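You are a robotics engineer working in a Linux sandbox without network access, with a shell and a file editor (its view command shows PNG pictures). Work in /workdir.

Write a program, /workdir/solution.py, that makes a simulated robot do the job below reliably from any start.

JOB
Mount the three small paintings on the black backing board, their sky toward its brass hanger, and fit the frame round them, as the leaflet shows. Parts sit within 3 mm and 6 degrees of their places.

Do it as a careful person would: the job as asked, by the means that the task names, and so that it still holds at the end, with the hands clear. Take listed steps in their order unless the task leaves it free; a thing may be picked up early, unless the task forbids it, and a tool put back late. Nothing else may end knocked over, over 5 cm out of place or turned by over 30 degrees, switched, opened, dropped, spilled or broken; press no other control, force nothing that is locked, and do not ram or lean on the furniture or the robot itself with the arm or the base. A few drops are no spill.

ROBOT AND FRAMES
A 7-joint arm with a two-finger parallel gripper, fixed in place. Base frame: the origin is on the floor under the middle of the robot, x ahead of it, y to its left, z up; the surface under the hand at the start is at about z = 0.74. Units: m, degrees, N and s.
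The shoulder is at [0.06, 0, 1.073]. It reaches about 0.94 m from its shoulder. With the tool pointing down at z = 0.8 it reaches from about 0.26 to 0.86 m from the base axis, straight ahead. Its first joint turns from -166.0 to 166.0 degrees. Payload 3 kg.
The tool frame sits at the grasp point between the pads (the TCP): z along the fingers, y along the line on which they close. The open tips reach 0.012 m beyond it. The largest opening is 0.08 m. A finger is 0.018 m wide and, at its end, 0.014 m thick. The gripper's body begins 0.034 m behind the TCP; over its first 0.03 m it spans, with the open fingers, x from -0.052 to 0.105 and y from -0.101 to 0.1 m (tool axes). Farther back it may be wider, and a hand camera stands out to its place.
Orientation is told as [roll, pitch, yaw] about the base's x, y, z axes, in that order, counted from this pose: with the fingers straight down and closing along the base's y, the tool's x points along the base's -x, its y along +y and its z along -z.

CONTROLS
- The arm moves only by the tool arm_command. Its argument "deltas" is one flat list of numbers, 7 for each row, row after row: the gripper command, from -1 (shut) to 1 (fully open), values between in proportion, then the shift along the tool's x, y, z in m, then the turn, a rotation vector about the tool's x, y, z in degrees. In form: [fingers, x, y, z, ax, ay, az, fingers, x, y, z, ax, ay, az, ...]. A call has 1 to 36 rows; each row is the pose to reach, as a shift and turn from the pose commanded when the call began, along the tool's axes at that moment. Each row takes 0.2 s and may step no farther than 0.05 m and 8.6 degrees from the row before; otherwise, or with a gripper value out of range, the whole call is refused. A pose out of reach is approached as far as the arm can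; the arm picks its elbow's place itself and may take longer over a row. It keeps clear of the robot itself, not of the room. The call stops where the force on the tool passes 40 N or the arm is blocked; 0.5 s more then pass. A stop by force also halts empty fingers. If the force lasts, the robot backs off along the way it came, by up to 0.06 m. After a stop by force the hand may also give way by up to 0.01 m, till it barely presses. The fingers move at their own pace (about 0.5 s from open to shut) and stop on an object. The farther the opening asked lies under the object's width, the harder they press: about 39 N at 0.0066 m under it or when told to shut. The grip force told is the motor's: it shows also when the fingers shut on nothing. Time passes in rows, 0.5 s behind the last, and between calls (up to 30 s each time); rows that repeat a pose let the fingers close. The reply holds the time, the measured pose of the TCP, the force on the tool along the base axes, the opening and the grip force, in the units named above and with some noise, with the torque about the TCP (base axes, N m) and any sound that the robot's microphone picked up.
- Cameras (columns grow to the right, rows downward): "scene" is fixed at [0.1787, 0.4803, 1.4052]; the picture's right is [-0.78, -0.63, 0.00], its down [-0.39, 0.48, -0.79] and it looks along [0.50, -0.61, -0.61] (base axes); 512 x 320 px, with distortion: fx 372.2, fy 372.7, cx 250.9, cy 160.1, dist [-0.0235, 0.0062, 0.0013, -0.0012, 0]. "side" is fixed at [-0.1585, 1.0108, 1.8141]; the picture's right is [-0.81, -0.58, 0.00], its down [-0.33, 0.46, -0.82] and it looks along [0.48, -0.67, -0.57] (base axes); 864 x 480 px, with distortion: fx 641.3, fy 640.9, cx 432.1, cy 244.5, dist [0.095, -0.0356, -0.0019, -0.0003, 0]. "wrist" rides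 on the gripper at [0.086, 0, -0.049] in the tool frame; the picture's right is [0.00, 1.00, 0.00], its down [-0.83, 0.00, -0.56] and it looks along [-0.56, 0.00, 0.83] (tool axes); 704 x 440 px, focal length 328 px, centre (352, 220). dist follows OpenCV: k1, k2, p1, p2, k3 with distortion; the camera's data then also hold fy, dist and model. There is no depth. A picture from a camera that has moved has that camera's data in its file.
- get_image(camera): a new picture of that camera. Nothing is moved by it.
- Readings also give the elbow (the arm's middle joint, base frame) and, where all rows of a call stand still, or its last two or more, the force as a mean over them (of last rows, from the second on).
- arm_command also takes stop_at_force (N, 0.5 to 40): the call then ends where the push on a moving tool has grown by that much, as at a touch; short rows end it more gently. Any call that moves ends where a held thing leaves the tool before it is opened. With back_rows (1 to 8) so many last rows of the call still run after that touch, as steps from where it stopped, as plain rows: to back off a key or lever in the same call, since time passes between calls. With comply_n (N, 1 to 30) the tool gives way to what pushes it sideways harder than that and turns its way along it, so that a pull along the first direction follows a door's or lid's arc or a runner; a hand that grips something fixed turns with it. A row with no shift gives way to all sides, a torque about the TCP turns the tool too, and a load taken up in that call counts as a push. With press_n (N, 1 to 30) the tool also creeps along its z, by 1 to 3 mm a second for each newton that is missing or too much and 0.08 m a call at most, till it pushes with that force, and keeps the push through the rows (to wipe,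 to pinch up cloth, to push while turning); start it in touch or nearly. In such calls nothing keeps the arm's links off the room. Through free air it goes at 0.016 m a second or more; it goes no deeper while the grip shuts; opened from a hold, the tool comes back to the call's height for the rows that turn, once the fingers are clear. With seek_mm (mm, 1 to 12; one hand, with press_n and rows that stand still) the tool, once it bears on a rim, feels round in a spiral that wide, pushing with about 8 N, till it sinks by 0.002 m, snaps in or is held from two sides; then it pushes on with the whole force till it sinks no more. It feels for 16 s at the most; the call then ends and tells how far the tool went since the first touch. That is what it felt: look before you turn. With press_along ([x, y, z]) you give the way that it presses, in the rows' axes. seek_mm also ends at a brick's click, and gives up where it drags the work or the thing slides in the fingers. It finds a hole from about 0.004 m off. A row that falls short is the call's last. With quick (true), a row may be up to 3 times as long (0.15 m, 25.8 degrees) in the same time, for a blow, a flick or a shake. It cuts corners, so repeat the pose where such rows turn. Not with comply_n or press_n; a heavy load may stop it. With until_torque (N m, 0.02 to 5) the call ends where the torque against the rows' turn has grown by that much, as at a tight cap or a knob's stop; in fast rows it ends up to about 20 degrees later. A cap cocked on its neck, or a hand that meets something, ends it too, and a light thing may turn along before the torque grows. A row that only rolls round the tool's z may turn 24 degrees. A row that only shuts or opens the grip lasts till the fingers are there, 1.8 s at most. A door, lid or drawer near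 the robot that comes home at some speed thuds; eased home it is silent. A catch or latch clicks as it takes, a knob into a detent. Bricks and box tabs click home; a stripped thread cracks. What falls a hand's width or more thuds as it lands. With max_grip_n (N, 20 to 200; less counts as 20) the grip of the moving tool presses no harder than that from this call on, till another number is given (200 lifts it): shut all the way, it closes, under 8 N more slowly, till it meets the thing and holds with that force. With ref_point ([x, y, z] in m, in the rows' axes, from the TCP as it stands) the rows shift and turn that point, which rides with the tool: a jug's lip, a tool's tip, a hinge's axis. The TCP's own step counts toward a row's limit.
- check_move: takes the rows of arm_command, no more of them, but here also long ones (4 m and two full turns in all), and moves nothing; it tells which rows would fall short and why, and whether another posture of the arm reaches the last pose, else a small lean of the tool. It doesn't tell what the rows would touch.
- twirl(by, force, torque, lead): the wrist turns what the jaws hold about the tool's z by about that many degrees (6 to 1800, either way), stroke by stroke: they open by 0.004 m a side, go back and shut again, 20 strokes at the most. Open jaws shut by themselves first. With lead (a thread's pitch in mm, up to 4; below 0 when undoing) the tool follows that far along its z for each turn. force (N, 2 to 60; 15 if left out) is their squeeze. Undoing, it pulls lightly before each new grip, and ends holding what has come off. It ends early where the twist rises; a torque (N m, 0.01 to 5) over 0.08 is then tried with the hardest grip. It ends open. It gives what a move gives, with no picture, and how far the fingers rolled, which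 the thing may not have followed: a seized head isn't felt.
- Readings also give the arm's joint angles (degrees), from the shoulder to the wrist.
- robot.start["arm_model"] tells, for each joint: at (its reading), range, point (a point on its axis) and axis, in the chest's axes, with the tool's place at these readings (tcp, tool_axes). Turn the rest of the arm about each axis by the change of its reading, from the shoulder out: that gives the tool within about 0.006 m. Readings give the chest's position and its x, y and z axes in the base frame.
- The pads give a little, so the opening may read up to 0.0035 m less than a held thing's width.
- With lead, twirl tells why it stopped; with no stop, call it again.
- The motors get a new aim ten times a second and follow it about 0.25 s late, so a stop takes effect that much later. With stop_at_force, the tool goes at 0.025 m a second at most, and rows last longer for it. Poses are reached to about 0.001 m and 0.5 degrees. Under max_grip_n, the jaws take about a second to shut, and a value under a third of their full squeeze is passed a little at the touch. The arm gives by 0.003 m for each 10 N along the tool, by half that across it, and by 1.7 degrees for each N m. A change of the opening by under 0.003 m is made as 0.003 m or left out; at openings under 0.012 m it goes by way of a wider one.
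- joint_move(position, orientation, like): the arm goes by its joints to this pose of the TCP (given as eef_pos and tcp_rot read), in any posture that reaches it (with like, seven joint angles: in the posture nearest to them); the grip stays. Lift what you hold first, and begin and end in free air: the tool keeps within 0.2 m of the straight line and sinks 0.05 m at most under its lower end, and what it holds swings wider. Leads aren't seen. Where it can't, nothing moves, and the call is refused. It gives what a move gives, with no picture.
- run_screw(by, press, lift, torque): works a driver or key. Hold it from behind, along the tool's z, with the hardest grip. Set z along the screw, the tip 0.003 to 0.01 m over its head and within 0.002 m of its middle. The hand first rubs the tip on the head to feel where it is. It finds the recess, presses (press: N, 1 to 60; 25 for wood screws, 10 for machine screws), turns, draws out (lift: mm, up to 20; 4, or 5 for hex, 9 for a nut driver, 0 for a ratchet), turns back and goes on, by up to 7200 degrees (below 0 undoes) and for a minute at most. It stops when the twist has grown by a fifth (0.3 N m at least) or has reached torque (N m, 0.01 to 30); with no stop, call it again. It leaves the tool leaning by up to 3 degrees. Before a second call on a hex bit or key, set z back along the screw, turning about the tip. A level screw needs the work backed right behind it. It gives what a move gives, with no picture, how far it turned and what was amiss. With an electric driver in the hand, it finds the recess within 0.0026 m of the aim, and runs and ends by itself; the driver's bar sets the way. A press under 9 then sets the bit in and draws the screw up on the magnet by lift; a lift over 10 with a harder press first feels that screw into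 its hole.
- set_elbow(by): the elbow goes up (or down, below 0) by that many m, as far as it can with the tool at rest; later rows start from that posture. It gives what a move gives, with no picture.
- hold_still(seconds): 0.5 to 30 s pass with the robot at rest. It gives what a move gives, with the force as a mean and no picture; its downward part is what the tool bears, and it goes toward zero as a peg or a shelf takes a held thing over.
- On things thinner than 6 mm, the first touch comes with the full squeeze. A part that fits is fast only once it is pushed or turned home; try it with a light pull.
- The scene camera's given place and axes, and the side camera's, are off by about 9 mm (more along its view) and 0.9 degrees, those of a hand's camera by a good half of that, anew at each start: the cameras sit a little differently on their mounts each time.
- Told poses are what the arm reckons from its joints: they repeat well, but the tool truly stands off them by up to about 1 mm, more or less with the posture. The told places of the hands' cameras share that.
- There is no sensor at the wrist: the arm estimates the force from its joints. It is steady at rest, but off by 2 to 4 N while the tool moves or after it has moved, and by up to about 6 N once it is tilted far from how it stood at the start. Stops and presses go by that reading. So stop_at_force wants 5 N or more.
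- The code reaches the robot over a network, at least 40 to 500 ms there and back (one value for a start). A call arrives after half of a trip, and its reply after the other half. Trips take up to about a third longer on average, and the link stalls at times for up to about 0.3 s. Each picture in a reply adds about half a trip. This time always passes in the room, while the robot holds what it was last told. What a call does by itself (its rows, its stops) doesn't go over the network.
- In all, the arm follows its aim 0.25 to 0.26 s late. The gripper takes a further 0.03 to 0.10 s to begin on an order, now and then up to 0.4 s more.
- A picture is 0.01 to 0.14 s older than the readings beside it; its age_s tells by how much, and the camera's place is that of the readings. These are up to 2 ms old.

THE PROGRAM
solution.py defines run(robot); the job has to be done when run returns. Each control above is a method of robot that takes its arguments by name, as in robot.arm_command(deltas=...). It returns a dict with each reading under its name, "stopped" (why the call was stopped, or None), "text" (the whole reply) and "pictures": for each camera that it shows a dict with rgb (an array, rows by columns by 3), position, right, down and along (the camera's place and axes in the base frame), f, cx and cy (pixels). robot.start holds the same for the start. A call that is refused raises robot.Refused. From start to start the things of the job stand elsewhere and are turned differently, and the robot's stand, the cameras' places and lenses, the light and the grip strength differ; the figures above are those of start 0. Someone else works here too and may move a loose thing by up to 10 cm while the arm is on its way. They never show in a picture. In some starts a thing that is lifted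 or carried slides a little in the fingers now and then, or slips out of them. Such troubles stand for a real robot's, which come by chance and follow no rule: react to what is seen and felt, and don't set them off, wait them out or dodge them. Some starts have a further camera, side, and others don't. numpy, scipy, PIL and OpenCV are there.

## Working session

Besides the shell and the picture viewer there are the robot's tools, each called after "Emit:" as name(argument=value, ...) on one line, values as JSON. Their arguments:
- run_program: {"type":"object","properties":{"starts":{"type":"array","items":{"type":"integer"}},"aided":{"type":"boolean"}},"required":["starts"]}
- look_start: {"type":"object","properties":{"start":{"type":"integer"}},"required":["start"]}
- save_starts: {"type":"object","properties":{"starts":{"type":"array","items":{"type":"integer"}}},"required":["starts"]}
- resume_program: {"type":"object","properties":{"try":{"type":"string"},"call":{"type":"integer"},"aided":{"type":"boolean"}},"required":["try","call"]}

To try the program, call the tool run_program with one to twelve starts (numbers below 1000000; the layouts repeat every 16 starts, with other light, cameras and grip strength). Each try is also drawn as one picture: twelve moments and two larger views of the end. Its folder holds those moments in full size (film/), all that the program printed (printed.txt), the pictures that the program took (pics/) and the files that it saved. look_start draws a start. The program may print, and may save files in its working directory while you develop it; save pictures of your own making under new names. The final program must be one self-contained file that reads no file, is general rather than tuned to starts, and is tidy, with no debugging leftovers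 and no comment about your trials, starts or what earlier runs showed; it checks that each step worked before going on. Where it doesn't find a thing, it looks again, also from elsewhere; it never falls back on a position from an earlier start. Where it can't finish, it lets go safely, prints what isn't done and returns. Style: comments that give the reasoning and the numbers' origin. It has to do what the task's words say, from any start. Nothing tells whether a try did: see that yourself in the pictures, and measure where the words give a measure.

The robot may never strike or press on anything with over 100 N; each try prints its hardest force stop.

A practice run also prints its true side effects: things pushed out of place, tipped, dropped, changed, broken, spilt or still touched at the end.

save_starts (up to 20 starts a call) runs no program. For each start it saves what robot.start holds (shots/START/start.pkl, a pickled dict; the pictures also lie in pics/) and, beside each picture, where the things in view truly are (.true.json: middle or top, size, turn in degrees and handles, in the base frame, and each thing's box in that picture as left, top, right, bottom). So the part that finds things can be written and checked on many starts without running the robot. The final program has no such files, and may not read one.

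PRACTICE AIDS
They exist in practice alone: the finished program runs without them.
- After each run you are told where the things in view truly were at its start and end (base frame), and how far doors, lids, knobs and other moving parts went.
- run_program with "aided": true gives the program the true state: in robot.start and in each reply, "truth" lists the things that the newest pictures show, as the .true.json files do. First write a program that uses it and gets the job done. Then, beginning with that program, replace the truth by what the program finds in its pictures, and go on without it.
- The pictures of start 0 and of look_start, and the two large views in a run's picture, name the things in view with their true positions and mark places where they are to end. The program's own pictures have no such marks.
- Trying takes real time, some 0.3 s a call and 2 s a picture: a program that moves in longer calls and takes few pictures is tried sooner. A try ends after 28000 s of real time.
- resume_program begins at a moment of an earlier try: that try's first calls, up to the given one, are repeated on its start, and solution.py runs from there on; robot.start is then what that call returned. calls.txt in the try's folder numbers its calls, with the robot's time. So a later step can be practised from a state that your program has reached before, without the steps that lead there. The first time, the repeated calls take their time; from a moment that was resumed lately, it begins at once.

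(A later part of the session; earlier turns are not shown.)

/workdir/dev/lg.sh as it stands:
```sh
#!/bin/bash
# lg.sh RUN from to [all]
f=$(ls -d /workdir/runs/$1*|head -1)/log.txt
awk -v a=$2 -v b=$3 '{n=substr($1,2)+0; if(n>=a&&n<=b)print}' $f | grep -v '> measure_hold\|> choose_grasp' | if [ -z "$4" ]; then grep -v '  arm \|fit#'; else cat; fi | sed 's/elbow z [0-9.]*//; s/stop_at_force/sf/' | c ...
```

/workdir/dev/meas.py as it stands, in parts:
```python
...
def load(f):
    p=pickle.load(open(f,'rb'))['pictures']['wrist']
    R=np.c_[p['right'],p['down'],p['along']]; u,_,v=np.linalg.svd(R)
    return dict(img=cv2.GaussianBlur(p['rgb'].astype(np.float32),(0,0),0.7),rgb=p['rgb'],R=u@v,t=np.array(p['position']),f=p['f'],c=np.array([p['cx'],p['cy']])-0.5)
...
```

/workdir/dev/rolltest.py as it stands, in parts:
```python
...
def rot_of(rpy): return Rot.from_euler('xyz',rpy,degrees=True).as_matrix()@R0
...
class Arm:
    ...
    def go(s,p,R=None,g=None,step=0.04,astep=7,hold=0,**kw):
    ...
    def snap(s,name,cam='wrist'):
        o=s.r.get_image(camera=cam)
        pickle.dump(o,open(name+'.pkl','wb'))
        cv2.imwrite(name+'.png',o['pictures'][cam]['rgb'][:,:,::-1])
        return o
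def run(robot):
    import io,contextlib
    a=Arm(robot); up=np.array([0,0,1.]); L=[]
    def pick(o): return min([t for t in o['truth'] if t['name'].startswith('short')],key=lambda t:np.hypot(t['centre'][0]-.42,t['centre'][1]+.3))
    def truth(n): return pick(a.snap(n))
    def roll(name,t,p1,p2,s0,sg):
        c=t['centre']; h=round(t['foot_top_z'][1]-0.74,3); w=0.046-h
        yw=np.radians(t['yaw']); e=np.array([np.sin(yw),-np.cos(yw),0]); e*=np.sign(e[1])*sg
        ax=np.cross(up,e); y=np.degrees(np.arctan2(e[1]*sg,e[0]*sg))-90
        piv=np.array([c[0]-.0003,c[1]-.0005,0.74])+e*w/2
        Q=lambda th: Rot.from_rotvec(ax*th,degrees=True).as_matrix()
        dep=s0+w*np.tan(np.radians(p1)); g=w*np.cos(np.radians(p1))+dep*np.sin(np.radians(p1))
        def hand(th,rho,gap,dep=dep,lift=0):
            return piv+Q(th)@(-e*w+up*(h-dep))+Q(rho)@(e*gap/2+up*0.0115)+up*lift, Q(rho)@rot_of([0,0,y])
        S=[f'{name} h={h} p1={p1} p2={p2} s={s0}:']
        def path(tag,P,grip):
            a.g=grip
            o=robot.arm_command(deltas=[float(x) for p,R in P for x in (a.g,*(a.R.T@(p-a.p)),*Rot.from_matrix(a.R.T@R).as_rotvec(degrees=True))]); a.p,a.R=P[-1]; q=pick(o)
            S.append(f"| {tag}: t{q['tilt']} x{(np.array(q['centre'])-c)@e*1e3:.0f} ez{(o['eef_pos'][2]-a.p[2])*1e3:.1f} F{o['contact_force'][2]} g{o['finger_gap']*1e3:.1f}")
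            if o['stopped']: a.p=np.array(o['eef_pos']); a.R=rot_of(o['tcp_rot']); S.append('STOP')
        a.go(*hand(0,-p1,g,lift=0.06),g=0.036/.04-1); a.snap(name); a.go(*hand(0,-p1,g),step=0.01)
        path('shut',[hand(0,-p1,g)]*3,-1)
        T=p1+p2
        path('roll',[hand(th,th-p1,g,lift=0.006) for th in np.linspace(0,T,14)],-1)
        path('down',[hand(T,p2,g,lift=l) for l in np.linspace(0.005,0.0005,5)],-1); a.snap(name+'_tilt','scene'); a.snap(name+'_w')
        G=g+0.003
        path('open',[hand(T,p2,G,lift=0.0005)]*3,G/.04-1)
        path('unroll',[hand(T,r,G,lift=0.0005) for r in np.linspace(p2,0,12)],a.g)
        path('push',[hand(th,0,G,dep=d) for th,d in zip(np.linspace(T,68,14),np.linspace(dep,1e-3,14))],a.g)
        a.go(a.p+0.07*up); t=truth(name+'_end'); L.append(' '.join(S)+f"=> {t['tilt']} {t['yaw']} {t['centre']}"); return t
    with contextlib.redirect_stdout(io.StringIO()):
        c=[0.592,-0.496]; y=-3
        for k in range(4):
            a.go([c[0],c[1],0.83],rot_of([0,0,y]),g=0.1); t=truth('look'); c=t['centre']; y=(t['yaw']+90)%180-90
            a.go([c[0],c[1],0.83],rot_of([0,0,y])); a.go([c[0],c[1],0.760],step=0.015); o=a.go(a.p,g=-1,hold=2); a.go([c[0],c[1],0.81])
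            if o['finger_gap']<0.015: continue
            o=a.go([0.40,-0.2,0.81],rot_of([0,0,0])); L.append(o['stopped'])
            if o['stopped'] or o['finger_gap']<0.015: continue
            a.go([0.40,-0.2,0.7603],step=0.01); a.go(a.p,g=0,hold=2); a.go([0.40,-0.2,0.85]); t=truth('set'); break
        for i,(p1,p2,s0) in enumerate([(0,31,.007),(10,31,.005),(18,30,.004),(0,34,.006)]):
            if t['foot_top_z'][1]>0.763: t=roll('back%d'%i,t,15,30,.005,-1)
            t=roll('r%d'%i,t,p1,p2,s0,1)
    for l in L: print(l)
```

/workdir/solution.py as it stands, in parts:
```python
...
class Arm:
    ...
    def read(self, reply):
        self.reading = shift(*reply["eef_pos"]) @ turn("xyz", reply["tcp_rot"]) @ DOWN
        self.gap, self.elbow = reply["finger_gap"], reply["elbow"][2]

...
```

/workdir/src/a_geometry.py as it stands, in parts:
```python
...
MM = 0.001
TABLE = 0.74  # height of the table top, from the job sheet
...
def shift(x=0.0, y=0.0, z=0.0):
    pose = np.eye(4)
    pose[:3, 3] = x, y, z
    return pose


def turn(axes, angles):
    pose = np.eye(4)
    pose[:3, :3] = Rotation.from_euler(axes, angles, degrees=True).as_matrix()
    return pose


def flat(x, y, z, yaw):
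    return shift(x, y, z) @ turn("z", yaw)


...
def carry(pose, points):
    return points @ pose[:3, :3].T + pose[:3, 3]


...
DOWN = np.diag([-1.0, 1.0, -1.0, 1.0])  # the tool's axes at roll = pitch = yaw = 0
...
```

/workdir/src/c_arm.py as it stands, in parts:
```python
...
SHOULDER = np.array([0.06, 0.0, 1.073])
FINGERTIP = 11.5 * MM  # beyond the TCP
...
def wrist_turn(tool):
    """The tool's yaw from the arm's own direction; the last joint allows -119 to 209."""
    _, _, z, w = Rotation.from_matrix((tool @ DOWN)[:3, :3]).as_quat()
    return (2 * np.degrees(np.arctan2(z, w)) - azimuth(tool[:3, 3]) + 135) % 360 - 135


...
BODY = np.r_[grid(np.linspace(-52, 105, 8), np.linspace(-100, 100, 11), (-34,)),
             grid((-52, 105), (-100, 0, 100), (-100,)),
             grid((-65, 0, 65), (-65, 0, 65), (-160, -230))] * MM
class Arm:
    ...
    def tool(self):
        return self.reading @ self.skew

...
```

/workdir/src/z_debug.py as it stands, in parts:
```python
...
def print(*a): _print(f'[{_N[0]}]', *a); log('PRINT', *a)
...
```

View /workdir/start0/pics/000_scene.png

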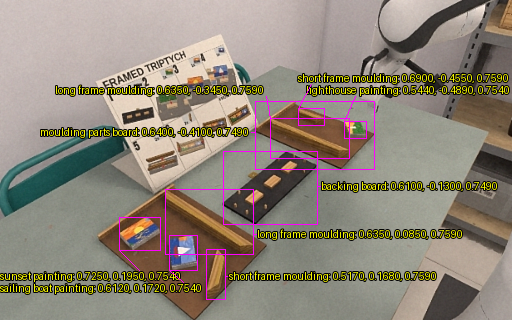

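```bash
cd /workdir && ls runs/013_start31 | head -40; tail -8 runs/013_start31/printed.txt | cut -c1-600; python -c "import mujoco" ; which gcc g++ cc
```

```text
calls.txt
film
film.png
look.pkl
look.png
pics
printed.txt
r0.pkl
r0.png
r0_end.pkl
r0_end.png
r0_tilt.pkl
r0_tilt.png
r0_w.pkl
r0_w.png
r1.pkl
r1.png
r1_end.pkl
r1_end.png
r1_tilt.pkl
r1_tilt.png
r1_w.pkl
r1_w.png
r2.pkl
r2.png
r2_end.pkl
r2_end.png
r2_tilt.pkl
r2_tilt.png
r2_w.pkl
r2_w.png
r3.pkl
r3.png
r3_end.pkl
r3_end.png
r3_tilt.pkl
r3_tilt.png
r3_w.pkl
r3_w.png
set.pkl
None
r0 h=0.02 p1=0 p2=31 s=0.007: | shut: t90 x-1 ez0.2 F-0.4 g25.0 | roll: t59 x6 ez-0.3 F-1.0 g25.0 | down: t59 x6 ez0.3 F0.0 g25.0 | open: t90 x4 ez0.5 F1.2 g29.0 | unroll: t90 x4 ez0.3 F-0.3 g29.0 | push: t90 x4 ez-0.3 F-0.9 g29.0=> 90 -178.0 [0.399, -0.197, 0.75]
r1 h=0.02 p1=10 p2=31 s=0.005: | shut: t95 x-2 ez1.4 F3.5 g25.2 | roll: t54 x8 ez0.7 F-2.0 g25.2 | down: t54 x8 ez-0.1 F0.5 g25.2 | open: t90 x10 ez-0.1 F0.3 g30.0 | unroll: t90 x10 ez0.2 F0.1 g30.0 | push: t90 x10 ez0.1 F-1.8 g30.0=> 90 -179.0 [0.398, -0.187, 0.75]
r2 h=0.02 p1=18 p2=30 s=0.004: | shut: t97 x-2 ez2.1 F4.6 g25.8 | roll: t55 x10 ez0.2 F-1.2 g25.2 | down: t55 x10 ez0.1 F-1.1 g25.2 | open: t90 x13 ez-0.0 F-0.2 g32.1 | unroll: t90 x13 ez0.9 F-2.0 g32.1 | push: t90 x13 ez-0.0 F-0.4 g32.1=> 90 -179.0 [0.398, -0.174, 0.75]
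r3 h=0.02 p1=0 p2=34 s=0.006: | shut: t90 x-2 ez0.1 F-0.3 g24.8 | roll: t56 x6 ez0.1 F-1.6 g24.8 | down: t56 x6 ez0.3 F-0.1 g24.8 | open: t90 x-0 ez-0.1 F-1.0 g28.8 | unroll: t90 x-0 ez0.1 F-1.1 g28.8 | push: t90 x-0 ez0.1 F-1.1 g28.8=> 90 -176.0 [0.4, -0.174, 0.75]which: no gcc in (/usr/local/sbin:/usr/local/bin:/usr/sbin:/usr/bin:/sbin:/bin)
which: no g++ in (/usr/local/sbin:/usr/local/bin:/usr/sbin:/usr/bin:/sbin:/bin)
which: no cc in (/usr/local/sbin:/usr/local/bin:/usr/sbin:/usr/bin:/sbin:/bin)
```

```bash
cd /workdir && python - <<'E'
import json,glob
for s in range(16):
    seen={}
    for f in glob.glob(f'shots/{s}/pics/*.true.json'):
        d=json.load(open(f)); d=d if isinstance(d,list) else d.get('things',d)
        for t in d:
            if 'board' in t['name'] or 'leaf' in t['name'] or 'tray' in t['name']: seen[t['name'],tuple(t['centre'])]=t
    print(s,[(k[0][:9],k[1][:2],t['yaw']) for k,t in sorted(seen.items())])
print(t)
E
```

```text
0 [('backing b', (0.61, -0.13), -90.0), ('moulding ', (0.64, -0.41), -90.0)]
1 [('backing b', (0.601, -0.144), -90.0), ('painting ', (0.64, 0.15), -90.0)]
2 [('backing b', (0.61, -0.03), -90.0), ('moulding ', (0.64, -0.31), -90.0)]
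3 [('backing b', (0.71, -0.08), -90.0), ('painting ', (0.74, 0.2), -90.0)]
4 [('backing b', (0.61, -0.13), -90.0), ('painting ', (0.626, 0.141), -91.0)]
5 [('backing b', (0.71, -0.18), -90.0), ('moulding ', (0.74, -0.46), -90.0)]
6 [('backing b', (0.66, -0.13), -90.0), ('painting ', (0.672, 0.137), -91.0)]
7 [('backing b', (0.61, 0.17), -90.0), ('painting ', (0.631, 0.438), -87.0)]
8 [('backing b', (0.71, -0.18), -90.0), ('painting ', (0.74, 0.1), -90.0)]
9 [('backing b', (0.6, -0.031), 87.0), ('painting ', (0.671, 0.251), -91.0)]
10 [('backing b', (0.61, 0.17), -90.0), ('painting ', (0.626, 0.45), -90.0)]
11 [('backing b', (0.61, 0.17), -90.0)]
12 [('backing b', (0.66, -0.08), -90.0), ('moulding ', (0.681, -0.356), -95.0)]
13 [('backing b', (0.601, 0.157), -93.0), ('moulding ', (0.64, -0.11), -90.0)]
14 [('backing b', (0.605, -0.221), -92.0), ('moulding ', (0.615, -0.495), -89.0), ('painting ', (0.635, 0.054), -88.0)]
15 [('backing b', (0.61, -0.08), -90.0), ('painting ', (0.629, 0.19), -90.0)]
{'name': 'painting parts board', 'centre': [0.629, 0.19, 0.749], 'size': [0.22, 0.3, 0.018], 'yaw': -90.0, 'tilt': 0, 'foot_top_z': [0.74, 0.758], 'box': [200, 92, 290, 139]}
```

```bash
cd /workdir
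python - <<'E'
s=open('/workdir/dev/rolltest.py').read()
head=s[:s.index('def run(robot):')]
body='''
def run(robot):
    import io,contextlib
    a=Arm(robot); up=np.array([0,0,1.]); L=[]
    def pick(o): return min([t for t in o['truth'] if t['name'].startswith('short')],key=lambda t:np.hypot(t['centre'][0]-.42,t['centre'][1]+.3))
    def truth(n): return pick(a.snap(n))
    def roll(name,t,phi,ov,play,sg,floor=0.74,pre=0.0005):
        c=t['centre']; h=0.026 if t['foot_top_z'][1]-floor>0.023 else 0.020; w=0.046-h
        yw=np.radians(t['yaw']); e=np.array([np.sin(yw),-np.cos(yw),0]); e*=np.sign(e[1])*sg
        ax=np.cross(up,e); y=np.degrees(np.arctan2(e[1]*sg,e[0]*sg))-90
        piv=np.array([c[0]-.0003,c[1]-.0005,floor])+e*w/2
        Q=lambda th: Rot.from_rotvec(ax*th,degrees=True).as_matrix()
        def hand(th,rho,lift=0,fwd=0):
            return piv+Q(th)@(-e*w+up*(h-ov))+Q(rho)@(e*w/2+up*0.0115)+up*lift+e*fwd, Q(rho)@rot_of([0,0,y])
        S=[f'{name} h={h} phi={phi} ov={ov} play={play}:']
        def path(tag,P,grip,**kw):
            a.g=grip
            o=robot.arm_command(deltas=[float(x) for p,R in P for x in (a.g,*(a.R.T@(p-a.p)),*Rot.from_matrix(a.R.T@R).as_rotvec(degrees=True))],**kw); a.p,a.R=P[-1]; q=pick(a.snap(name+tag))
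            S.append(f"| {tag}: t{q['tilt']} x{(np.array(q['centre'])-c)@e*1e3:.0f} z{(q['foot_top_z'][0]-floor)*1e3:.0f} ez{(o['eef_pos'][2]-a.p[2])*1e3:.1f} F{o['contact_force'][2]} g{o['finger_gap']*1e3:.1f}")
            if o['stopped']: a.p=np.array(o['eef_pos']); a.R=rot_of(o['tcp_rot']); S.append('STOP')
        a.go(*hand(0,0,lift=0.06),g=0.036/.04-1); a.go(*hand(0,0),step=0.01)
        a.go(a.p,g=-1,hold=2)
        path('roll',[hand(th,th,lift=0.006*min(1,th/8)) for th in np.linspace(0,phi,14)],-1)
        path('down',[hand(phi,phi,lift=l) for l in np.linspace(0.005,-pre,8)],-1,stop_at_force=6); a.snap(name+'_tilt','scene')
        G=(w+play)/.04-1
        path('open',[(a.p,a.R)]*3,G)
        T=phi+(62-phi if h<0.023 else 15)
        path('push',[hand(th,phi,lift=0) for th in np.linspace(phi,T,8)],G)
        path('more',[hand(T,phi,lift=0,fwd=f) for f in np.linspace(0,0.006,3)],G)
        a.go(a.p+0.07*up); a.go(a.p,Q(0)@rot_of([0,0,y])); t=truth(name+'_end'); L.append(' '.join(S)+f"=> {t['tilt']} {t['yaw']} {t['centre']}"); return t
    with contextlib.redirect_stdout(io.StringIO()):
        c=[0.592,-0.496]; y=-3
        for k in range(4):
            a.go([c[0],c[1],0.83],rot_of([0,0,y]),g=0.1); t=truth('look'); c=t['centre']; y=(t['yaw']+90)%180-90
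            a.go([c[0],c[1],0.83],rot_of([0,0,y])); a.go([c[0],c[1],0.760],step=0.015); o=a.go(a.p,g=-1,hold=2); a.go([c[0],c[1],0.81])
            if o['finger_gap']<0.015: continue
            o=a.go([0.40,-0.2,0.81],rot_of([0,0,0])); L.append(o['stopped'])
            if o['stopped'] or o['finger_gap']<0.015: continue
            a.go([0.40,-0.2,0.7603],step=0.01); a.go(a.p,g=0,hold=2); a.go([0.40,-0.2,0.85]); t=truth('set'); break
        for i,(phi,ov,play) in enumerate([(32,.009,.0015),(35,.008,.0012),(35,.008,.0006),(38,.007,.0012),(41,.006,.001)]):
            if t['foot_top_z'][1]>0.763: t=roll('back%d'%i,t,33,.009,.002,-1)
            t=roll('r%d'%i,t,phi,ov,play,1)
    for l in L: print(l)
'''
open('/workdir/dev/rolltest2.py','w').write(head+body)
E
cp dev/rolltest2.py solution.py
```

```text
(no output)
```

Emit:
run_program(starts=[31], aided=true)

```text
start 31: the program ran to its end; ended at 106 s after 96 calls; force stops 1, the hardest at 40 N; side effects: none; picture: runs/018_start31/film.png
truly, at the start (base frame, m): backing board middle [0.61, -0.08, 0.749], turned -90.0 degrees; lighthouse painting middle [0.502, -0.376, 0.754], turned 3.0 degrees; sunset painting middle [0.713, 0.236, 0.754], turned -96.0 degrees; sailing boat painting middle [0.623, 0.235, 0.754], turned 93.0 degrees; long frame moulding middle [0.624, 0.125, 0.759], turned 0.0 degrees; long frame moulding middle [0.621, -0.292, 0.759], turned 2.0 degrees; short frame moulding middle [0.592, -0.496, 0.75], turned 177.0 degrees; short frame moulding middle [0.52, 0.273, 0.759], turned 172.0 degrees; painting parts board middle [0.629, 0.19, 0.749], turned -90.0 degrees
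truly, at the end (base frame, m): backing board middle [0.61, -0.08, 0.749], turned -90.0 degrees; lighthouse painting middle [0.502, -0.376, 0.754], turned 3.0 degrees; sunset painting middle [0.713, 0.236, 0.754], turned -96.0 degrees; sailing boat painting middle [0.623, 0.235, 0.754], turned 93.0 degrees; long frame moulding middle [0.624, 0.125, 0.759], turned 0.0 degrees; long frame moulding middle [0.621, -0.292, 0.759], turned 2.0 degrees; short frame moulding middle [0.405, -0.205, 0.75], turned 174.0 degrees; short frame moulding middle [0.52, 0.273, 0.759], turned 172.0 degrees; moulding parts board middle [0.628, -0.357, 0.749], turned -88.0 degrees; painting parts board middle [0.629, 0.19, 0.749], turned -90.0 degrees
None
r0 h=0.02 phi=32 ov=0.009 play=0.0015: | roll: t58 x5 z6 ez0.0 F-1.4 g25.0 | down: t58 x5 z0 ez0.6 F-1.4 g25.0 | open: t90 x-1 z0 ez0.2 F-0.4 g27.9 | push: t90 x-1 z0 ez-0.2 F0.9 g27.9 | more: t90 x-1 z0 ez0.3 F-0.6 g27.9=> 90 180.0 [0.401, -0.202, 0.75]
r1 h=0.02 phi=35 ov=0.008 play=0.0012: | roll: t55 x6 z6 ez0.2 F-0.9 g25.0 | down: t55 x6 z0 ez0.1 F-1.2 g25.0 | open: t90 x-7 z0 ez0.3 F-1.0 g26.7 | push: t90 x-7 z0 ez-0.3 F-1.3 g26.7 | more: t90 x-7 z0 ez0.8 F-1.8 g26.7=> 90 180.0 [0.4, -0.209, 0.75]
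r2 h=0.02 phi=35 ov=0.008 play=0.0006: | roll: t55 x6 z6 ez0.1 F-1.6 g25.0 | down: t55 x6 z0 ez0.7 F-1.3 g25.0 | open: t90 x0 z0 ez0.3 F-0.5 g26.9 | push: t90 x0 z0 ez0.3 F-1.0 g26.9 | more: t90 x0 z0 ez0.3 F-0.8 g26.9=> 90 -179.0 [0.402, -0.209, 0.75]
r3 h=0.02 phi=38 ov=0.007 play=0.0012: | roll: t51 x7 z7 ez-0.1 F-0.2 g25.0 | down: t52 x5 z2 ez3.4 F-1.7 g24.8 STOP | open: t90 x-2 z0 ez-0.6 F-0.4 g26.7 | push: t90 x-2 z0 ez-0.9 F0.0 g26.7 | more: t90 x-2 z0 ez-0.3 F-0.5 g26.7=> 90 174.0 [0.403, -0.211, 0.75]
r4 h=0.02 phi=41 ov=0.006 play=0.001: | roll: t49 x9 z7 ez0.0 F-1.2 g25.0 STOP | down: t49 x10 z7 ez5.8 F1.5 g25.0 STOP | open: t90 x6 z0 ez0.9 F0.0 g27.1 | push: t90 x6 z0 ez3.3 F7.7 g27.1 | more: t90 x6 z0 ez3.2 F9.5 g27.1=> 90 174.0 [0.405, -0.205, 0.75]
```

```bash
cd /workdir && grep -n "" runs/018_start31/calls.txt | sed -n 8,20p | cut -c1-120; sed -i 's/enumerate(\[(32,.009,.0015).*\]):/enumerate([(20,.014,.001),(26,.012,.001),(30,.011,-.0003),(30,.011,.0003),(33,.0095,-.0003),(33,.0095,.0)]):/' dev/rolltest2.py && python - <<'E'
s=open('/workdir/dev/rolltest2.py').read()
a=s.index("        c=[0.592,-0.496]"); b=s.index("        for i,(phi")
open('/workdir/dev/rolltest3.py','w').write(s[:a]+"        t=truth('set')\n"+s[b:])
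E
cp dev/rolltest3.py solution.py
```

```text
8:8 12.3 s arm_command
9:9 13.7 s arm_command
10:10 14.9 s arm_command
11:11 14.9 s get_image
12:12 16.2 s arm_command
13:13 18.2 s arm_command
14:14 19.6 s arm_command
15:15 22.9 s arm_command
16:16 23.0 s get_image
17:17 25.2 s arm_command
18:18 25.3 s get_image
19:19 25.4 s get_image
20:20 27.2 s arm_command
```

View /workdir/runs/018_start31/r1down.png

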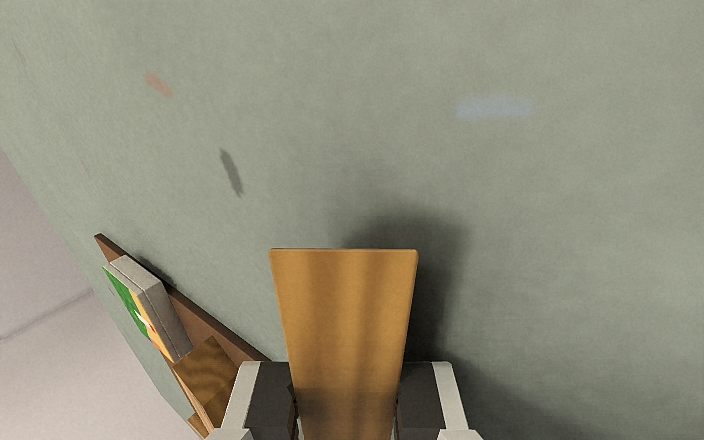

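Emit:
resume_program(try="018_start31", call=11, aided=true)

```text
start 31: the program ran to its end; ended at 141 s after 120 calls; force stops 0; side effects: none; picture: runs/019_start31/film.png
truly, at the start (base frame, m): backing board middle [0.61, -0.08, 0.749], turned -90.0 degrees; lighthouse painting middle [0.502, -0.376, 0.754], turned 3.0 degrees; sunset painting middle [0.713, 0.236, 0.754], turned -96.0 degrees; sailing boat painting middle [0.623, 0.235, 0.754], turned 93.0 degrees; long frame moulding middle [0.624, 0.125, 0.759], turned 0.0 degrees; long frame moulding middle [0.621, -0.292, 0.759], turned 2.0 degrees; short frame moulding middle [0.592, -0.496, 0.75], turned 177.0 degrees; short frame moulding middle [0.52, 0.273, 0.759], turned 172.0 degrees; painting parts board middle [0.629, 0.19, 0.749], turned -90.0 degrees
truly, at the end (base frame, m): backing board middle [0.61, -0.08, 0.749], turned -90.0 degrees; lighthouse painting middle [0.502, -0.376, 0.754], turned 3.0 degrees; sunset painting middle [0.713, 0.236, 0.754], turned -96.0 degrees; sailing boat painting middle [0.623, 0.235, 0.754], turned 93.0 degrees; long frame moulding middle [0.624, 0.125, 0.759], turned 0.0 degrees; long frame moulding middle [0.621, -0.292, 0.759], turned 2.0 degrees; short frame moulding middle [0.394, -0.099, 0.75], turned 160.0 degrees; short frame moulding middle [0.52, 0.273, 0.759], turned 172.0 degrees; painting parts board middle [0.629, 0.19, 0.749], turned -90.0 degrees; moulding parts board middle [0.628, -0.357, 0.749], turned -88.0 degrees
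r0 h=0.02 phi=20 ov=0.014 play=0.001: | roll: t70 x3 z7 ez-0.5 F-1.7 g25.2 | down: t70 x3 z1 ez-0.3 F-1.7 g25.2 | open: t90 x1 z0 ez1.3 F5.4 g27.9 | push: t75 x7 z0 ez-4.3 F0.4 g25.2 STOP | more: t75 x22 z4 ez-0.1 F-0.6 g25.2=> 95 180.0 [0.401, -0.173, 0.826]
back1 h=0.026 phi=33 ov=0.009 play=0.002: | roll: t90 x-72 z0 ez-0.2 F-1.7 g0.0 | down: t90 x-72 z0 ez-0.3 F-0.5 g0.0 | open: t90 x-72 z0 ez-0.2 F-0.6 g22.1 | push: t90 x-72 z0 ez0.1 F-2.3 g22.1 | more: t90 x-72 z0 ez0.2 F-1.6 g22.1=> 90 169.0 [0.392, -0.101, 0.75]
r1 h=0.02 phi=26 ov=0.012 play=0.001: | roll: t115 x5 z6 ez0.1 F-1.0 g25.2 | down: t115 x5 z0 ez0.2 F-1.2 g25.2 | open: t90 x-1 z0 ez1.6 F3.3 g27.1 | push: t90 x-1 z0 ez0.1 F-1.8 g26.9 | more: t90 x-1 z0 ez-0.0 F-1.4 g26.9=> 90 169.0 [0.392, -0.102, 0.75]
r2 h=0.02 phi=30 ov=0.011 play=-0.0003: | roll: t120 x6 z7 ez0.4 F-1.5 g25.0 | down: t120 x6 z0 ez0.6 F0.2 g25.0 | open: t90 x0 z0 ez0.2 F-0.1 g25.6 | push: t90 x0 z0 ez0.4 F0.5 g25.6 | more: t90 x0 z0 ez-0.0 F-0.4 g25.6=> 90 163.0 [0.392, -0.102, 0.75]
r3 h=0.02 phi=30 ov=0.011 play=0.0003: | roll: t120 x6 z6 ez0.0 F-0.2 g25.0 | down: t120 x6 z0 ez0.5 F1.7 g25.0 | open: t90 x2 z0 ez0.0 F0.1 g26.7 | push: t90 x2 z0 ez0.5 F-0.6 g26.7 | more: t90 x2 z0 ez0.6 F-0.7 g26.7=> 90 162.0 [0.392, -0.1, 0.75]
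r4 h=0.02 phi=33 ov=0.0095 play=-0.0003: | roll: t123 x7 z7 ez0.9 F-1.1 g25.0 | down: t123 x6 z0 ez0.5 F-0.9 g25.0 | open: t90 x1 z0 ez-0.1 F-0.7 g25.2 | push: t90 x1 z0 ez-0.3 F1.1 g25.2 | more: t90 x1 z0 ez0.1 F-0.3 g25.2=> 90 160.0 [0.393, -0.099, 0.75]
r5 h=0.02 phi=33 ov=0.0095 play=0.0: | roll: t123 x4 z3 ez-0.0 F0.2 g24.8 | down: t123 x5 z0 ez3.2 F0.3 g24.8 STOP | open: t90 x0 z0 ez0.0 F-0.6 g25.6 | push: t90 x0 z0 ez0.3 F-0.3 g25.6 | more: t90 x0 z0 ez0.3 F-0.2 g25.6=> 90 160.0 [0.394, -0.099, 0.75]
```

```bash
cd /workdir && python - <<'E'
s=open('/workdir/dev/rolltest3.py').read()
s=s.replace("def roll(name,t,phi,ov,play,sg,floor=0.74,pre=0.0005):","def roll(name,t,phi,ov,play,sg,under=0.003,floor=0.74,pre=0.0005):")
s=s.replace("a.go(a.p,g=-1,hold=2)\n        path('roll'","H=(w-under)/.04-1; a.go(a.p,g=H,hold=2)\n        path('roll'").replace("14)],-1)","14)],H)").replace("8)],-1,stop","8)],H,stop")
s=s.replace("a.go(a.p+0.07*up); a.go(a.p,Q(0)","a.go(a.p+0.004*up,g=(w+0.006)/.04-1,hold=2); a.go(a.p+0.07*up); a.go(a.p,Q(0)")
a=s.index("        for i,(phi"); b=s.index("    for l in L")
s=s[:a]+"""        for i,(phi,ov,play,under) in enumerate([(30,.011,.001,.003),(33,.009,.0015,.002),(34,.008,.0025,.0015),(34,.008,.003,.004)]):
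            if t['foot_top_z'][1]>0.763: t=roll('back%d'%i,t,33,.009,.002,-1)
            t=roll('r%d'%i,t,phi,ov,play,1,under)
"""+s[b:]
s=s.replace("g{o['finger_gap']*1e3:.1f}\")","g{o['finger_gap']*1e3:.1f}/{o['grasp_force']:.0f} T{o['time_s']:.1f}\")")
open('/workdir/dev/rolltest3.py','w').write(s)
E
cp dev/rolltest3.py solution.py
```

```text
(no output)
```

Emit:
resume_program(try="018_start31", call=11, aided=true)

```text
start 31: the program ran to its end; ended at 94 s after 73 calls; force stops 0; side effects: none; picture: runs/020_start31/film.png
truly, at the start (base frame, m): backing board middle [0.61, -0.08, 0.749], turned -90.0 degrees; lighthouse painting middle [0.502, -0.376, 0.754], turned 3.0 degrees; sunset painting middle [0.713, 0.236, 0.754], turned -96.0 degrees; sailing boat painting middle [0.623, 0.235, 0.754], turned 93.0 degrees; long frame moulding middle [0.624, 0.125, 0.759], turned 0.0 degrees; long frame moulding middle [0.621, -0.292, 0.759], turned 2.0 degrees; short frame moulding middle [0.592, -0.496, 0.75], turned 177.0 degrees; short frame moulding middle [0.52, 0.273, 0.759], turned 172.0 degrees; painting parts board middle [0.629, 0.19, 0.749], turned -90.0 degrees
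truly, at the end (base frame, m): backing board middle [0.61, -0.08, 0.749], turned -90.0 degrees; lighthouse painting middle [0.502, -0.376, 0.754], turned 3.0 degrees; sunset painting middle [0.713, 0.236, 0.754], turned -96.0 degrees; sailing boat painting middle [0.623, 0.235, 0.754], turned 93.0 degrees; long frame moulding middle [0.624, 0.125, 0.759], turned 0.0 degrees; long frame moulding middle [0.621, -0.292, 0.759], turned 2.0 degrees; short frame moulding middle [0.401, -0.193, 0.75], turned -180.0 degrees; short frame moulding middle [0.52, 0.273, 0.759], turned 172.0 degrees; moulding parts board middle [0.628, -0.357, 0.749], turned -88.0 degrees; painting parts board middle [0.629, 0.19, 0.749], turned -90.0 degrees
r0 h=0.02 phi=30 ov=0.011 play=0.001: | roll: t60 x5 z6 ez-0.5 F-1.1 g25.4/17 T23.2 | down: t60 x5 z0 ez-0.2 F-0.1 g25.4/17 T25.8 STOP | open: t90 x0 z0 ez0.5 F2.5 g27.5/0 T27.7 | push: t90 x0 z0 ez-0.5 F-1.0 g27.3/0 T29.9 | more: t90 x0 z0 ez-0.4 F-1.5 g27.3/0 T31.2=> 90 -180.0 [0.401, -0.201, 0.75]
r1 h=0.02 phi=33 ov=0.009 play=0.0015: | roll: t57 x6 z6 ez0.4 F-1.9 g25.4/20 T43.0 | down: t57 x6 z0 ez0.2 F0.8 g25.4/20 T45.3 | open: t90 x5 z0 ez0.3 F-0.7 g27.9/0 T47.2 | push: t90 x5 z0 ez-0.6 F-0.1 g27.9/0 T49.4 | more: t90 x5 z0 ez-0.6 F-1.0 g27.9/0 T50.7=> 90 -180.0 [0.401, -0.196, 0.75]
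r2 h=0.02 phi=34 ov=0.008 play=0.0025: | roll: t56 x8 z6 ez-0.2 F-0.9 g25.4/20 T63.7 | down: t56 x7 z0 ez-0.1 F-0.9 g25.4/20 T66.0 | open: t90 x-4 z0 ez0.0 F-2.2 g28.3/0 T67.6 | push: t90 x-4 z0 ez-0.5 F-1.1 g28.3/0 T69.8 | more: t90 x-4 z0 ez-0.3 F-0.6 g28.3/0 T71.1=> 90 -180.0 [0.402, -0.2, 0.75]
r3 h=0.02 phi=34 ov=0.008 play=0.003: | roll: t56 x7 z7 ez0.5 F-0.8 g25.4/20 T82.7 | down: t56 x7 z0 ez0.0 F-0.6 g25.4/20 T84.9 | open: t90 x7 z0 ez0.0 F-0.5 g29.4/0 T86.8 | push: t90 x7 z0 ez-0.3 F-1.4 g29.4/0 T89.1 | more: t90 x7 z0 ez-0.2 F-0.4 g29.4/0 T90.3=> 90 -180.0 [0.401, -0.193, 0.75]
```

```bash
cd /workdir
python - <<'E'
s=open('/workdir/dev/rolltest.py').read()
head=s[:s.index('def run(robot):')]
body='''
def run(robot):
    import io,contextlib
    a=Arm(robot); up=np.array([0,0,1.]); L=[]; X=np.array([1.,0,0]); Y=0.2; st={'c':(0.4,-0.2),'E':0.479}
    def pick(o):
        for t in o['truth']:
            if t['name'].startswith('painting parts'): st['E']=t['centre'][0]-0.15; st['ty']=t['yaw']
        return min([t for t in o['truth'] if t['name'].startswith('short')],key=lambda t:np.hypot(t['centre'][0]-st['c'][0],t['centre'][1]-st['c'][1]))
    def truth(n): return pick(a.snap(n))
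    R90=rot_of([0,0,90]); gap=lambda g:g/.04-1
    def tip(name,z0,R,surplus,bend,w=0.026):
        E=st['E']; S=[f'{name} w={w} z0={z0} R={R} surplus={surplus} end={bend} E={E:.3f}:']
        def at(x,z): return np.array([E+x+0.021,Y,0.74+z+0.0115])
        def rep(tag):
            q=truth(name+tag); S.append(f"{tag} t{q['tilt']} x{(q['centre'][0]-E)*1e3:.0f} top{(q['foot_top_z'][1]-.74)*1e3:.0f} E{(st['E']-E)*1e3:.0f} |"); return q
        def path(P):
            o=robot.arm_command(deltas=[float(x) for p in P for x in (a.g,*(a.R.T@(p-a.p)),0,0,0)]); a.p=P[-1]
            if o['stopped']: S.append('STOP')
        a.go(at(-w-0.010,0.03),R90,g=gap(0.042),hold=2); a.go(at(-w-0.010,z0),step=0.005)
        a.go(at(-w+surplus,z0),step=0.002); rep('push')
        b0=np.arctan2(z0-0.006,w); r0=np.hypot(z0-0.006,w)
        B=np.linspace(b0,np.radians(bend),18); Rs=np.linspace(r0,R,18)
        P=[at(surplus-r*np.cos(b),0.006+r*np.sin(b)) for b,r in zip(B,Rs)]
        path(P[1:7]); rep('a'); path(P[7:13]); rep('b'); path(P[13:]); rep('c')
        a.go(a.p+0.012*up); rep('off')
        a.go(at(-0.033,0.045),g=gap(0.062),hold=2); a.go(at(-0.033,0.010),step=0.004,stop_at_force=8); o=a.go(a.p,g=-1,hold=2); S.append(f"gap {o['finger_gap']}"); rep('pinch')
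        L.append(' '.join(S)); ww=0.026 if o['finger_gap']>0.023 else 0.02
        a.go(a.p+0.003*up); a.go([st['E']-ww/2-0.003,Y,a.p[2]],step=0.005); a.go(a.p-0.008*up,step=0.001,stop_at_force=6); a.go(a.p,g=gap(ww+0.008),hold=2); return ww
    with contextlib.redirect_stdout(io.StringIO()):
        t=truth('set'); c=t['centre']
        a.go([c[0],c[1],0.83],rot_of([0,0,0]),g=0); a.go([c[0],c[1],0.760],step=0.015); a.go(a.p,g=-1,hold=2); a.go([c[0],c[1],0.79]); st['c']=(0.46,Y)
        a.go([0.42,Y,0.79],R90); truth('t'); a.go([st['E']-0.016,Y,0.79]); a.go([st['E']-0.016,Y,0.7603],step=0.01); a.go(a.p,g=gap(0.034),hold=2); w=0.026
        for i,p in enumerate([(.015,.027,.001,80),(.013,.026,.002,80),(.016,.027,.002,85),(.016,.025,.002,85)]):
            if w<0.023: w=tip('back%d'%i,0.018,0.022,0.001,80,0.02)
            if w>0.023: w=tip('r%d'%i,*p)
    for l in L: print(l)
'''
open('/workdir/dev/rolltest4.py','w').write(head+body)
E
cp dev/rolltest4.py solution.py
```

```text
(no output)
```

Emit:
resume_program(try="018_start31", call=11, aided=true)

```text
start 31: the program ran to its end; ended at 109 s after 90 calls; force stops 0; side effects: none; picture: runs/021_start31/film.png
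truly, at the start (base frame, m): backing board middle [0.61, -0.08, 0.749], turned -90.0 degrees; lighthouse painting middle [0.502, -0.376, 0.754], turned 3.0 degrees; sunset painting middle [0.713, 0.236, 0.754], turned -96.0 degrees; sailing boat painting middle [0.623, 0.235, 0.754], turned 93.0 degrees; long frame moulding middle [0.624, 0.125, 0.759], turned 0.0 degrees; long frame moulding middle [0.621, -0.292, 0.759], turned 2.0 degrees; short frame moulding middle [0.592, -0.496, 0.75], turned 177.0 degrees; short frame moulding middle [0.52, 0.273, 0.759], turned 172.0 degrees; painting parts board middle [0.629, 0.19, 0.749], turned -90.0 degrees
truly, at the end (base frame, m): backing board middle [0.61, -0.08, 0.749], turned -90.0 degrees; lighthouse painting middle [0.502, -0.376, 0.754], turned 3.0 degrees; sunset painting middle [0.726, 0.235, 0.754], turned -96.0 degrees; sailing boat painting middle [0.636, 0.236, 0.754], turned 93.0 degrees; long frame moulding middle [0.636, 0.126, 0.759], turned 0.0 degrees; long frame moulding middle [0.621, -0.292, 0.759], turned 2.0 degrees; short frame moulding middle [0.475, 0.201, 0.75], turned -90.0 degrees; short frame moulding middle [0.533, 0.274, 0.759], turned 172.0 degrees; painting parts board middle [0.641, 0.191, 0.749], turned -90.0 degrees
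r0 w=0.026 z0=0.015 R=0.027 surplus=0.001 end=80 E=0.479: push t92 x-11 top21 E1 | a t110 x-9 top28 E2 | b t136 x-6 top33 E2 | c t153 x-3 top34 E2 | off t90 x-19 top20 E2 | gap 0.025 pinch t90 x-11 top20 E3 |
r1 w=0.026 z0=0.013 R=0.026 surplus=0.002 end=80 E=0.482: push t91 x-11 top20 E2 | a t112 x-8 top28 E3 | b t135 x-4 top33 E3 | c t155 x0 top35 E3 | off t90 x-14 top20 E3 | gap 0.025 pinch t90 x-12 top20 E3 |
r2 w=0.026 z0=0.016 R=0.027 surplus=0.002 end=85 E=0.485: push t91 x-11 top20 E2 | a t113 x-8 top29 E3 | b t136 x-5 top33 E3 | c t157 x-1 top34 E3 | off t90 x-11 top20 E3 | gap 0.0252 pinch t90 x-11 top20 E3 |
r3 w=0.026 z0=0.016 R=0.025 surplus=0.002 end=85 E=0.488: push t91 x-11 top21 E2 | a t113 x-8 top29 E3 | b t138 x-3 top34 E3 | c t159 x1 top35 E3 | off t90 x-17 top20 E3 | gap 0.0252 pinch t90 x-12 top20 E3 |
```

```bash
cd /workdir
python - <<'E'
s=open('/workdir/dev/rolltest4.py').read()
s=s.replace("def tip(name,z0,R,surplus,bend,w=0.026):","def tip(name,z0,R,surplus,bend,w=0.026,more=0.003):")
s=s.replace("P=[at(surplus-r*np.cos(b),0.006+r*np.sin(b)) for b,r in zip(B,Rs)]","P=[at(surplus+more*min(1,b/1.2)-r*np.cos(b),0.006+r*np.sin(b)) for b,r in zip(B,Rs)]")
s=s.replace("a.go(at(-0.033,0.045),g=gap(0.062),hold=2); a.go(at(-0.033,0.010),step=0.004,stop_at_force=8)","a.go(at(-0.024,0.045),g=gap(0.07),hold=2); a.go(at(-0.024,0.013),step=0.004,stop_at_force=8)")
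s=s.replace("a.go(a.p-0.008*up,step=0.001","a.go(a.p-0.012*up,step=0.001")
s=s.replace("if o['stopped']: S.append('STOP')","S.append('STOP' if o['stopped'] else f\"F{o['contact_force'][2]}\")")
s=s.replace("[(.015,.027,.001,80),(.013,.026,.002,80),(.016,.027,.002,85),(.016,.025,.002,85)]","[(.009,.0268,.001,105),(.012,.0268,.001,108),(.009,.026,.001,105),(.009,.0278,.001,110)]")
s=s.replace("tip('back%d'%i,0.018,0.022,0.001,80,0.02)","tip('back%d'%i,0.010,0.021,0.001,105,0.02)")
open('/workdir/dev/rolltest4.py','w').write(s)
E
cp dev/rolltest4.py solution.py
```

```text
(no output)
```

Emit:
resume_program(try="018_start31", call=11, aided=true)

```text
start 31: the program ran to its end; ended at 182 s after 150 calls; force stops 2, the hardest at 40 N; side effects: none; picture: runs/022_start31/film.png
truly, at the start (base frame, m): backing board middle [0.61, -0.08, 0.749], turned -90.0 degrees; lighthouse painting middle [0.502, -0.376, 0.754], turned 3.0 degrees; sunset painting middle [0.713, 0.236, 0.754], turned -96.0 degrees; sailing boat painting middle [0.623, 0.235, 0.754], turned 93.0 degrees; long frame moulding middle [0.624, 0.125, 0.759], turned 0.0 degrees; long frame moulding middle [0.621, -0.292, 0.759], turned 2.0 degrees; short frame moulding middle [0.592, -0.496, 0.75], turned 177.0 degrees; short frame moulding middle [0.52, 0.273, 0.759], turned 172.0 degrees; painting parts board middle [0.629, 0.19, 0.749], turned -90.0 degrees
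truly, at the end (base frame, m): backing board middle [0.61, -0.08, 0.749], turned -90.0 degrees; lighthouse painting middle [0.502, -0.376, 0.754], turned 3.0 degrees; sunset painting middle [0.732, 0.235, 0.754], turned -96.0 degrees; sailing boat painting middle [0.643, 0.235, 0.754], turned 93.0 degrees; long frame moulding middle [0.642, 0.126, 0.759], turned 0.0 degrees; long frame moulding middle [0.621, -0.292, 0.759], turned 2.0 degrees; short frame moulding middle [0.485, 0.201, 0.753], turned -90.0 degrees; short frame moulding middle [0.54, 0.274, 0.759], turned 172.0 degrees; painting parts board middle [0.648, 0.19, 0.749], turned -90.0 degrees
r0 w=0.026 z0=0.009 R=0.0268 surplus=0.001 end=105 E=0.479: push t90 x-12 top20 E1 | F-1.7 a t126 x-5 top33 E3 | F0.6 b t164 x3 top35 E3 | F2.1 c t180 x9 top32 E3 | off t180 x9 top32 E3 | gap 0.0193 pinch t178 x-2 top33 E4 |
back1 w=0.02 z0=0.01 R=0.021 surplus=0.001 end=105 E=0.483: push t179 x-9 top26 E1 | F-0.6 a t144 x-2 top34 E2 | F-0.8 b t93 x6 top27 E2 | F-1.1 c t90 x7 top26 E2 | off t90 x7 top26 E2 | gap 0.0252 pinch t88 x-3 top27 E2 |
r1 w=0.026 z0=0.012 R=0.0268 surplus=0.001 end=108 E=0.485: push t89 x-12 top20 E1 | F0.4 a t53 x-6 top33 E2 | F-0.9 b t16 x3 top35 E2 | F4.9 c t0 x7 top32 E2 | off t0 x7 top32 E2 | gap 0.0191 pinch t0 x-2 top32 E5 |
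back2 w=0.02 z0=0.01 R=0.021 surplus=0.001 end=105 E=0.490: push t0 x-9 top26 E1 | F0.9 a t37 x-2 top34 E2 | F-1.3 b t90 x7 top26 E2 | F-1.1 c t90 x8 top26 E2 | off t90 x8 top26 E2 | gap 0.0252 pinch t90 x-2 top26 E2 |
r2 w=0.026 z0=0.009 R=0.026 surplus=0.001 end=105 E=0.492: push t90 x-12 top20 E1 | F0.6 a t124 x-6 top32 E3 | F1.3 b t164 x3 top35 E3 | F7.3 c t180 x8 top32 E3 | off t180 x8 top32 E3 | gap 0.0199 pinch t179 x-3 top33 E3 |
back3 w=0.02 z0=0.01 R=0.021 surplus=0.001 end=105 E=0.495: push t179 x-9 top26 E1 | F-0.7 a t143 x-1 top34 E3 | F-0.5 b t107 x4 top30 E3 | F-0.8 c t90 x8 top26 E3 | off t90 x8 top26 E3 | gap 0.0254 pinch t88 x-3 top27 E2 |
r3 w=0.026 z0=0.009 R=0.0278 surplus=0.001 end=110 E=0.497: push t90 x-12 top20 E0 | F-1.3 a t49 x-6 top33 E1 | F-0.4 b t19 x1 top35 E1 | F-0.4 c t0 x5 top32 E1 | off t0 x5 top32 E1 | gap 0.0199 pinch t0 x-3 top32 E1 |
```

```bash
cd /workdir
dev/lg.sh 017_start37 1 400 | grep -n "survey\|Setback\|examine short" | tail -8 | cut -c1-420; ls runs/017_start37 | grep '^v' | tr '\n' ' ' | tail -c 300; grep -n "STOP\|force" runs/022_start31/calls.txt | head -3
```

```text
178:[375 t745] < survey short (790.2,-506.6,744.5) y0.3 t1.3
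179:[376 t751] > examine short moulding
181:[379 t757] PRINT Setback: the short moulding is out of reach.
185:[384 t767] > survey short moulding
186:[388 t776] < survey short (789.3,-506.3,746.4) y0.2 t0.9
187:[389 t782] > examine short moulding
189:[392 t787] PRINT Setback: the short moulding is out of reach.
193:[397 t797] > survey short moulding
kl v336.pkl v339.pkl v340.pkl v343.pkl v345.pkl v347.pkl v349.pkl v352.pkl v353.pkl v356.pkl v358.pkl v360.pkl v362.pkl v365.pkl v366.pkl v369.pkl v371.pkl v373.pkl v375.pkl v378.pkl v379.pkl v382.pkl v384.pkl v386.pkl v388.pkl v391.pkl v392.pkl v395.pkl v397.pkl v399.pkl v401.pkl v404.pkl v405.pkl 
```

```bash
cd /workdir && python dev/rp.py 017_start37 v373 v375 v378 v379 && python - <<'E'
import sys; sys.path.insert(0,'/workdir/dev')
from rp import *
pose=flat(.790,-.5065,.746,0.3)
def wr(tool):
    flange = tool[:3, 3] - 0.207 * tool[:3, 2]
    x, y, z = tool[:3, :3].T @ (SHOULDER - flange)
    return np.hypot(np.hypot(x, y) - 0.088, z)
for lean in (-35,-45,-55):
  for roll in (0,-10,10,-20,20):
    for along in (-.0205,):
        depth=.016
        tip = FINGERTIP * np.cos(np.radians(lean)) + 9 * MM * np.sin(np.radians(abs(lean)))
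        t=pose@flat(along,0,.026-depth+tip,0)@turn('x',roll)@turn('y',lean)@DOWN
        print(lean,roll,round(wr(t),3),round(wr(shift(z=.05)@t),3),round(wrist_turn(t)),'body low',round(carry(t,BODY)[:,2].min()-TABLE,4))
E
```

```text
-35 0 0.719 0.709 36 body low -0.0018
-35 -10 0.709 0.698 39 body low -0.0187
-35 10 0.732 0.723 33 body low -0.0187
-35 -20 0.702 0.689 42 body low -0.034
-35 20 0.748 0.74 29 body low -0.034
-45 0 0.71 0.698 36 body low -0.0197
-45 -10 0.702 0.69 40 body low -0.0363
-45 10 0.72 0.709 32 body low -0.0363
-45 -20 0.698 0.685 44 body low -0.0509
-45 20 0.732 0.722 27 body low -0.0509
-55 0 0.705 0.692 36 body low -0.0365
-55 -10 0.7 0.686 41 body low -0.0529
-55 10 0.712 0.699 31 body low -0.0529
-55 -20 0.698 0.683 46 body low -0.0667
-55 20 0.721 0.709 25 body low -0.0667
```

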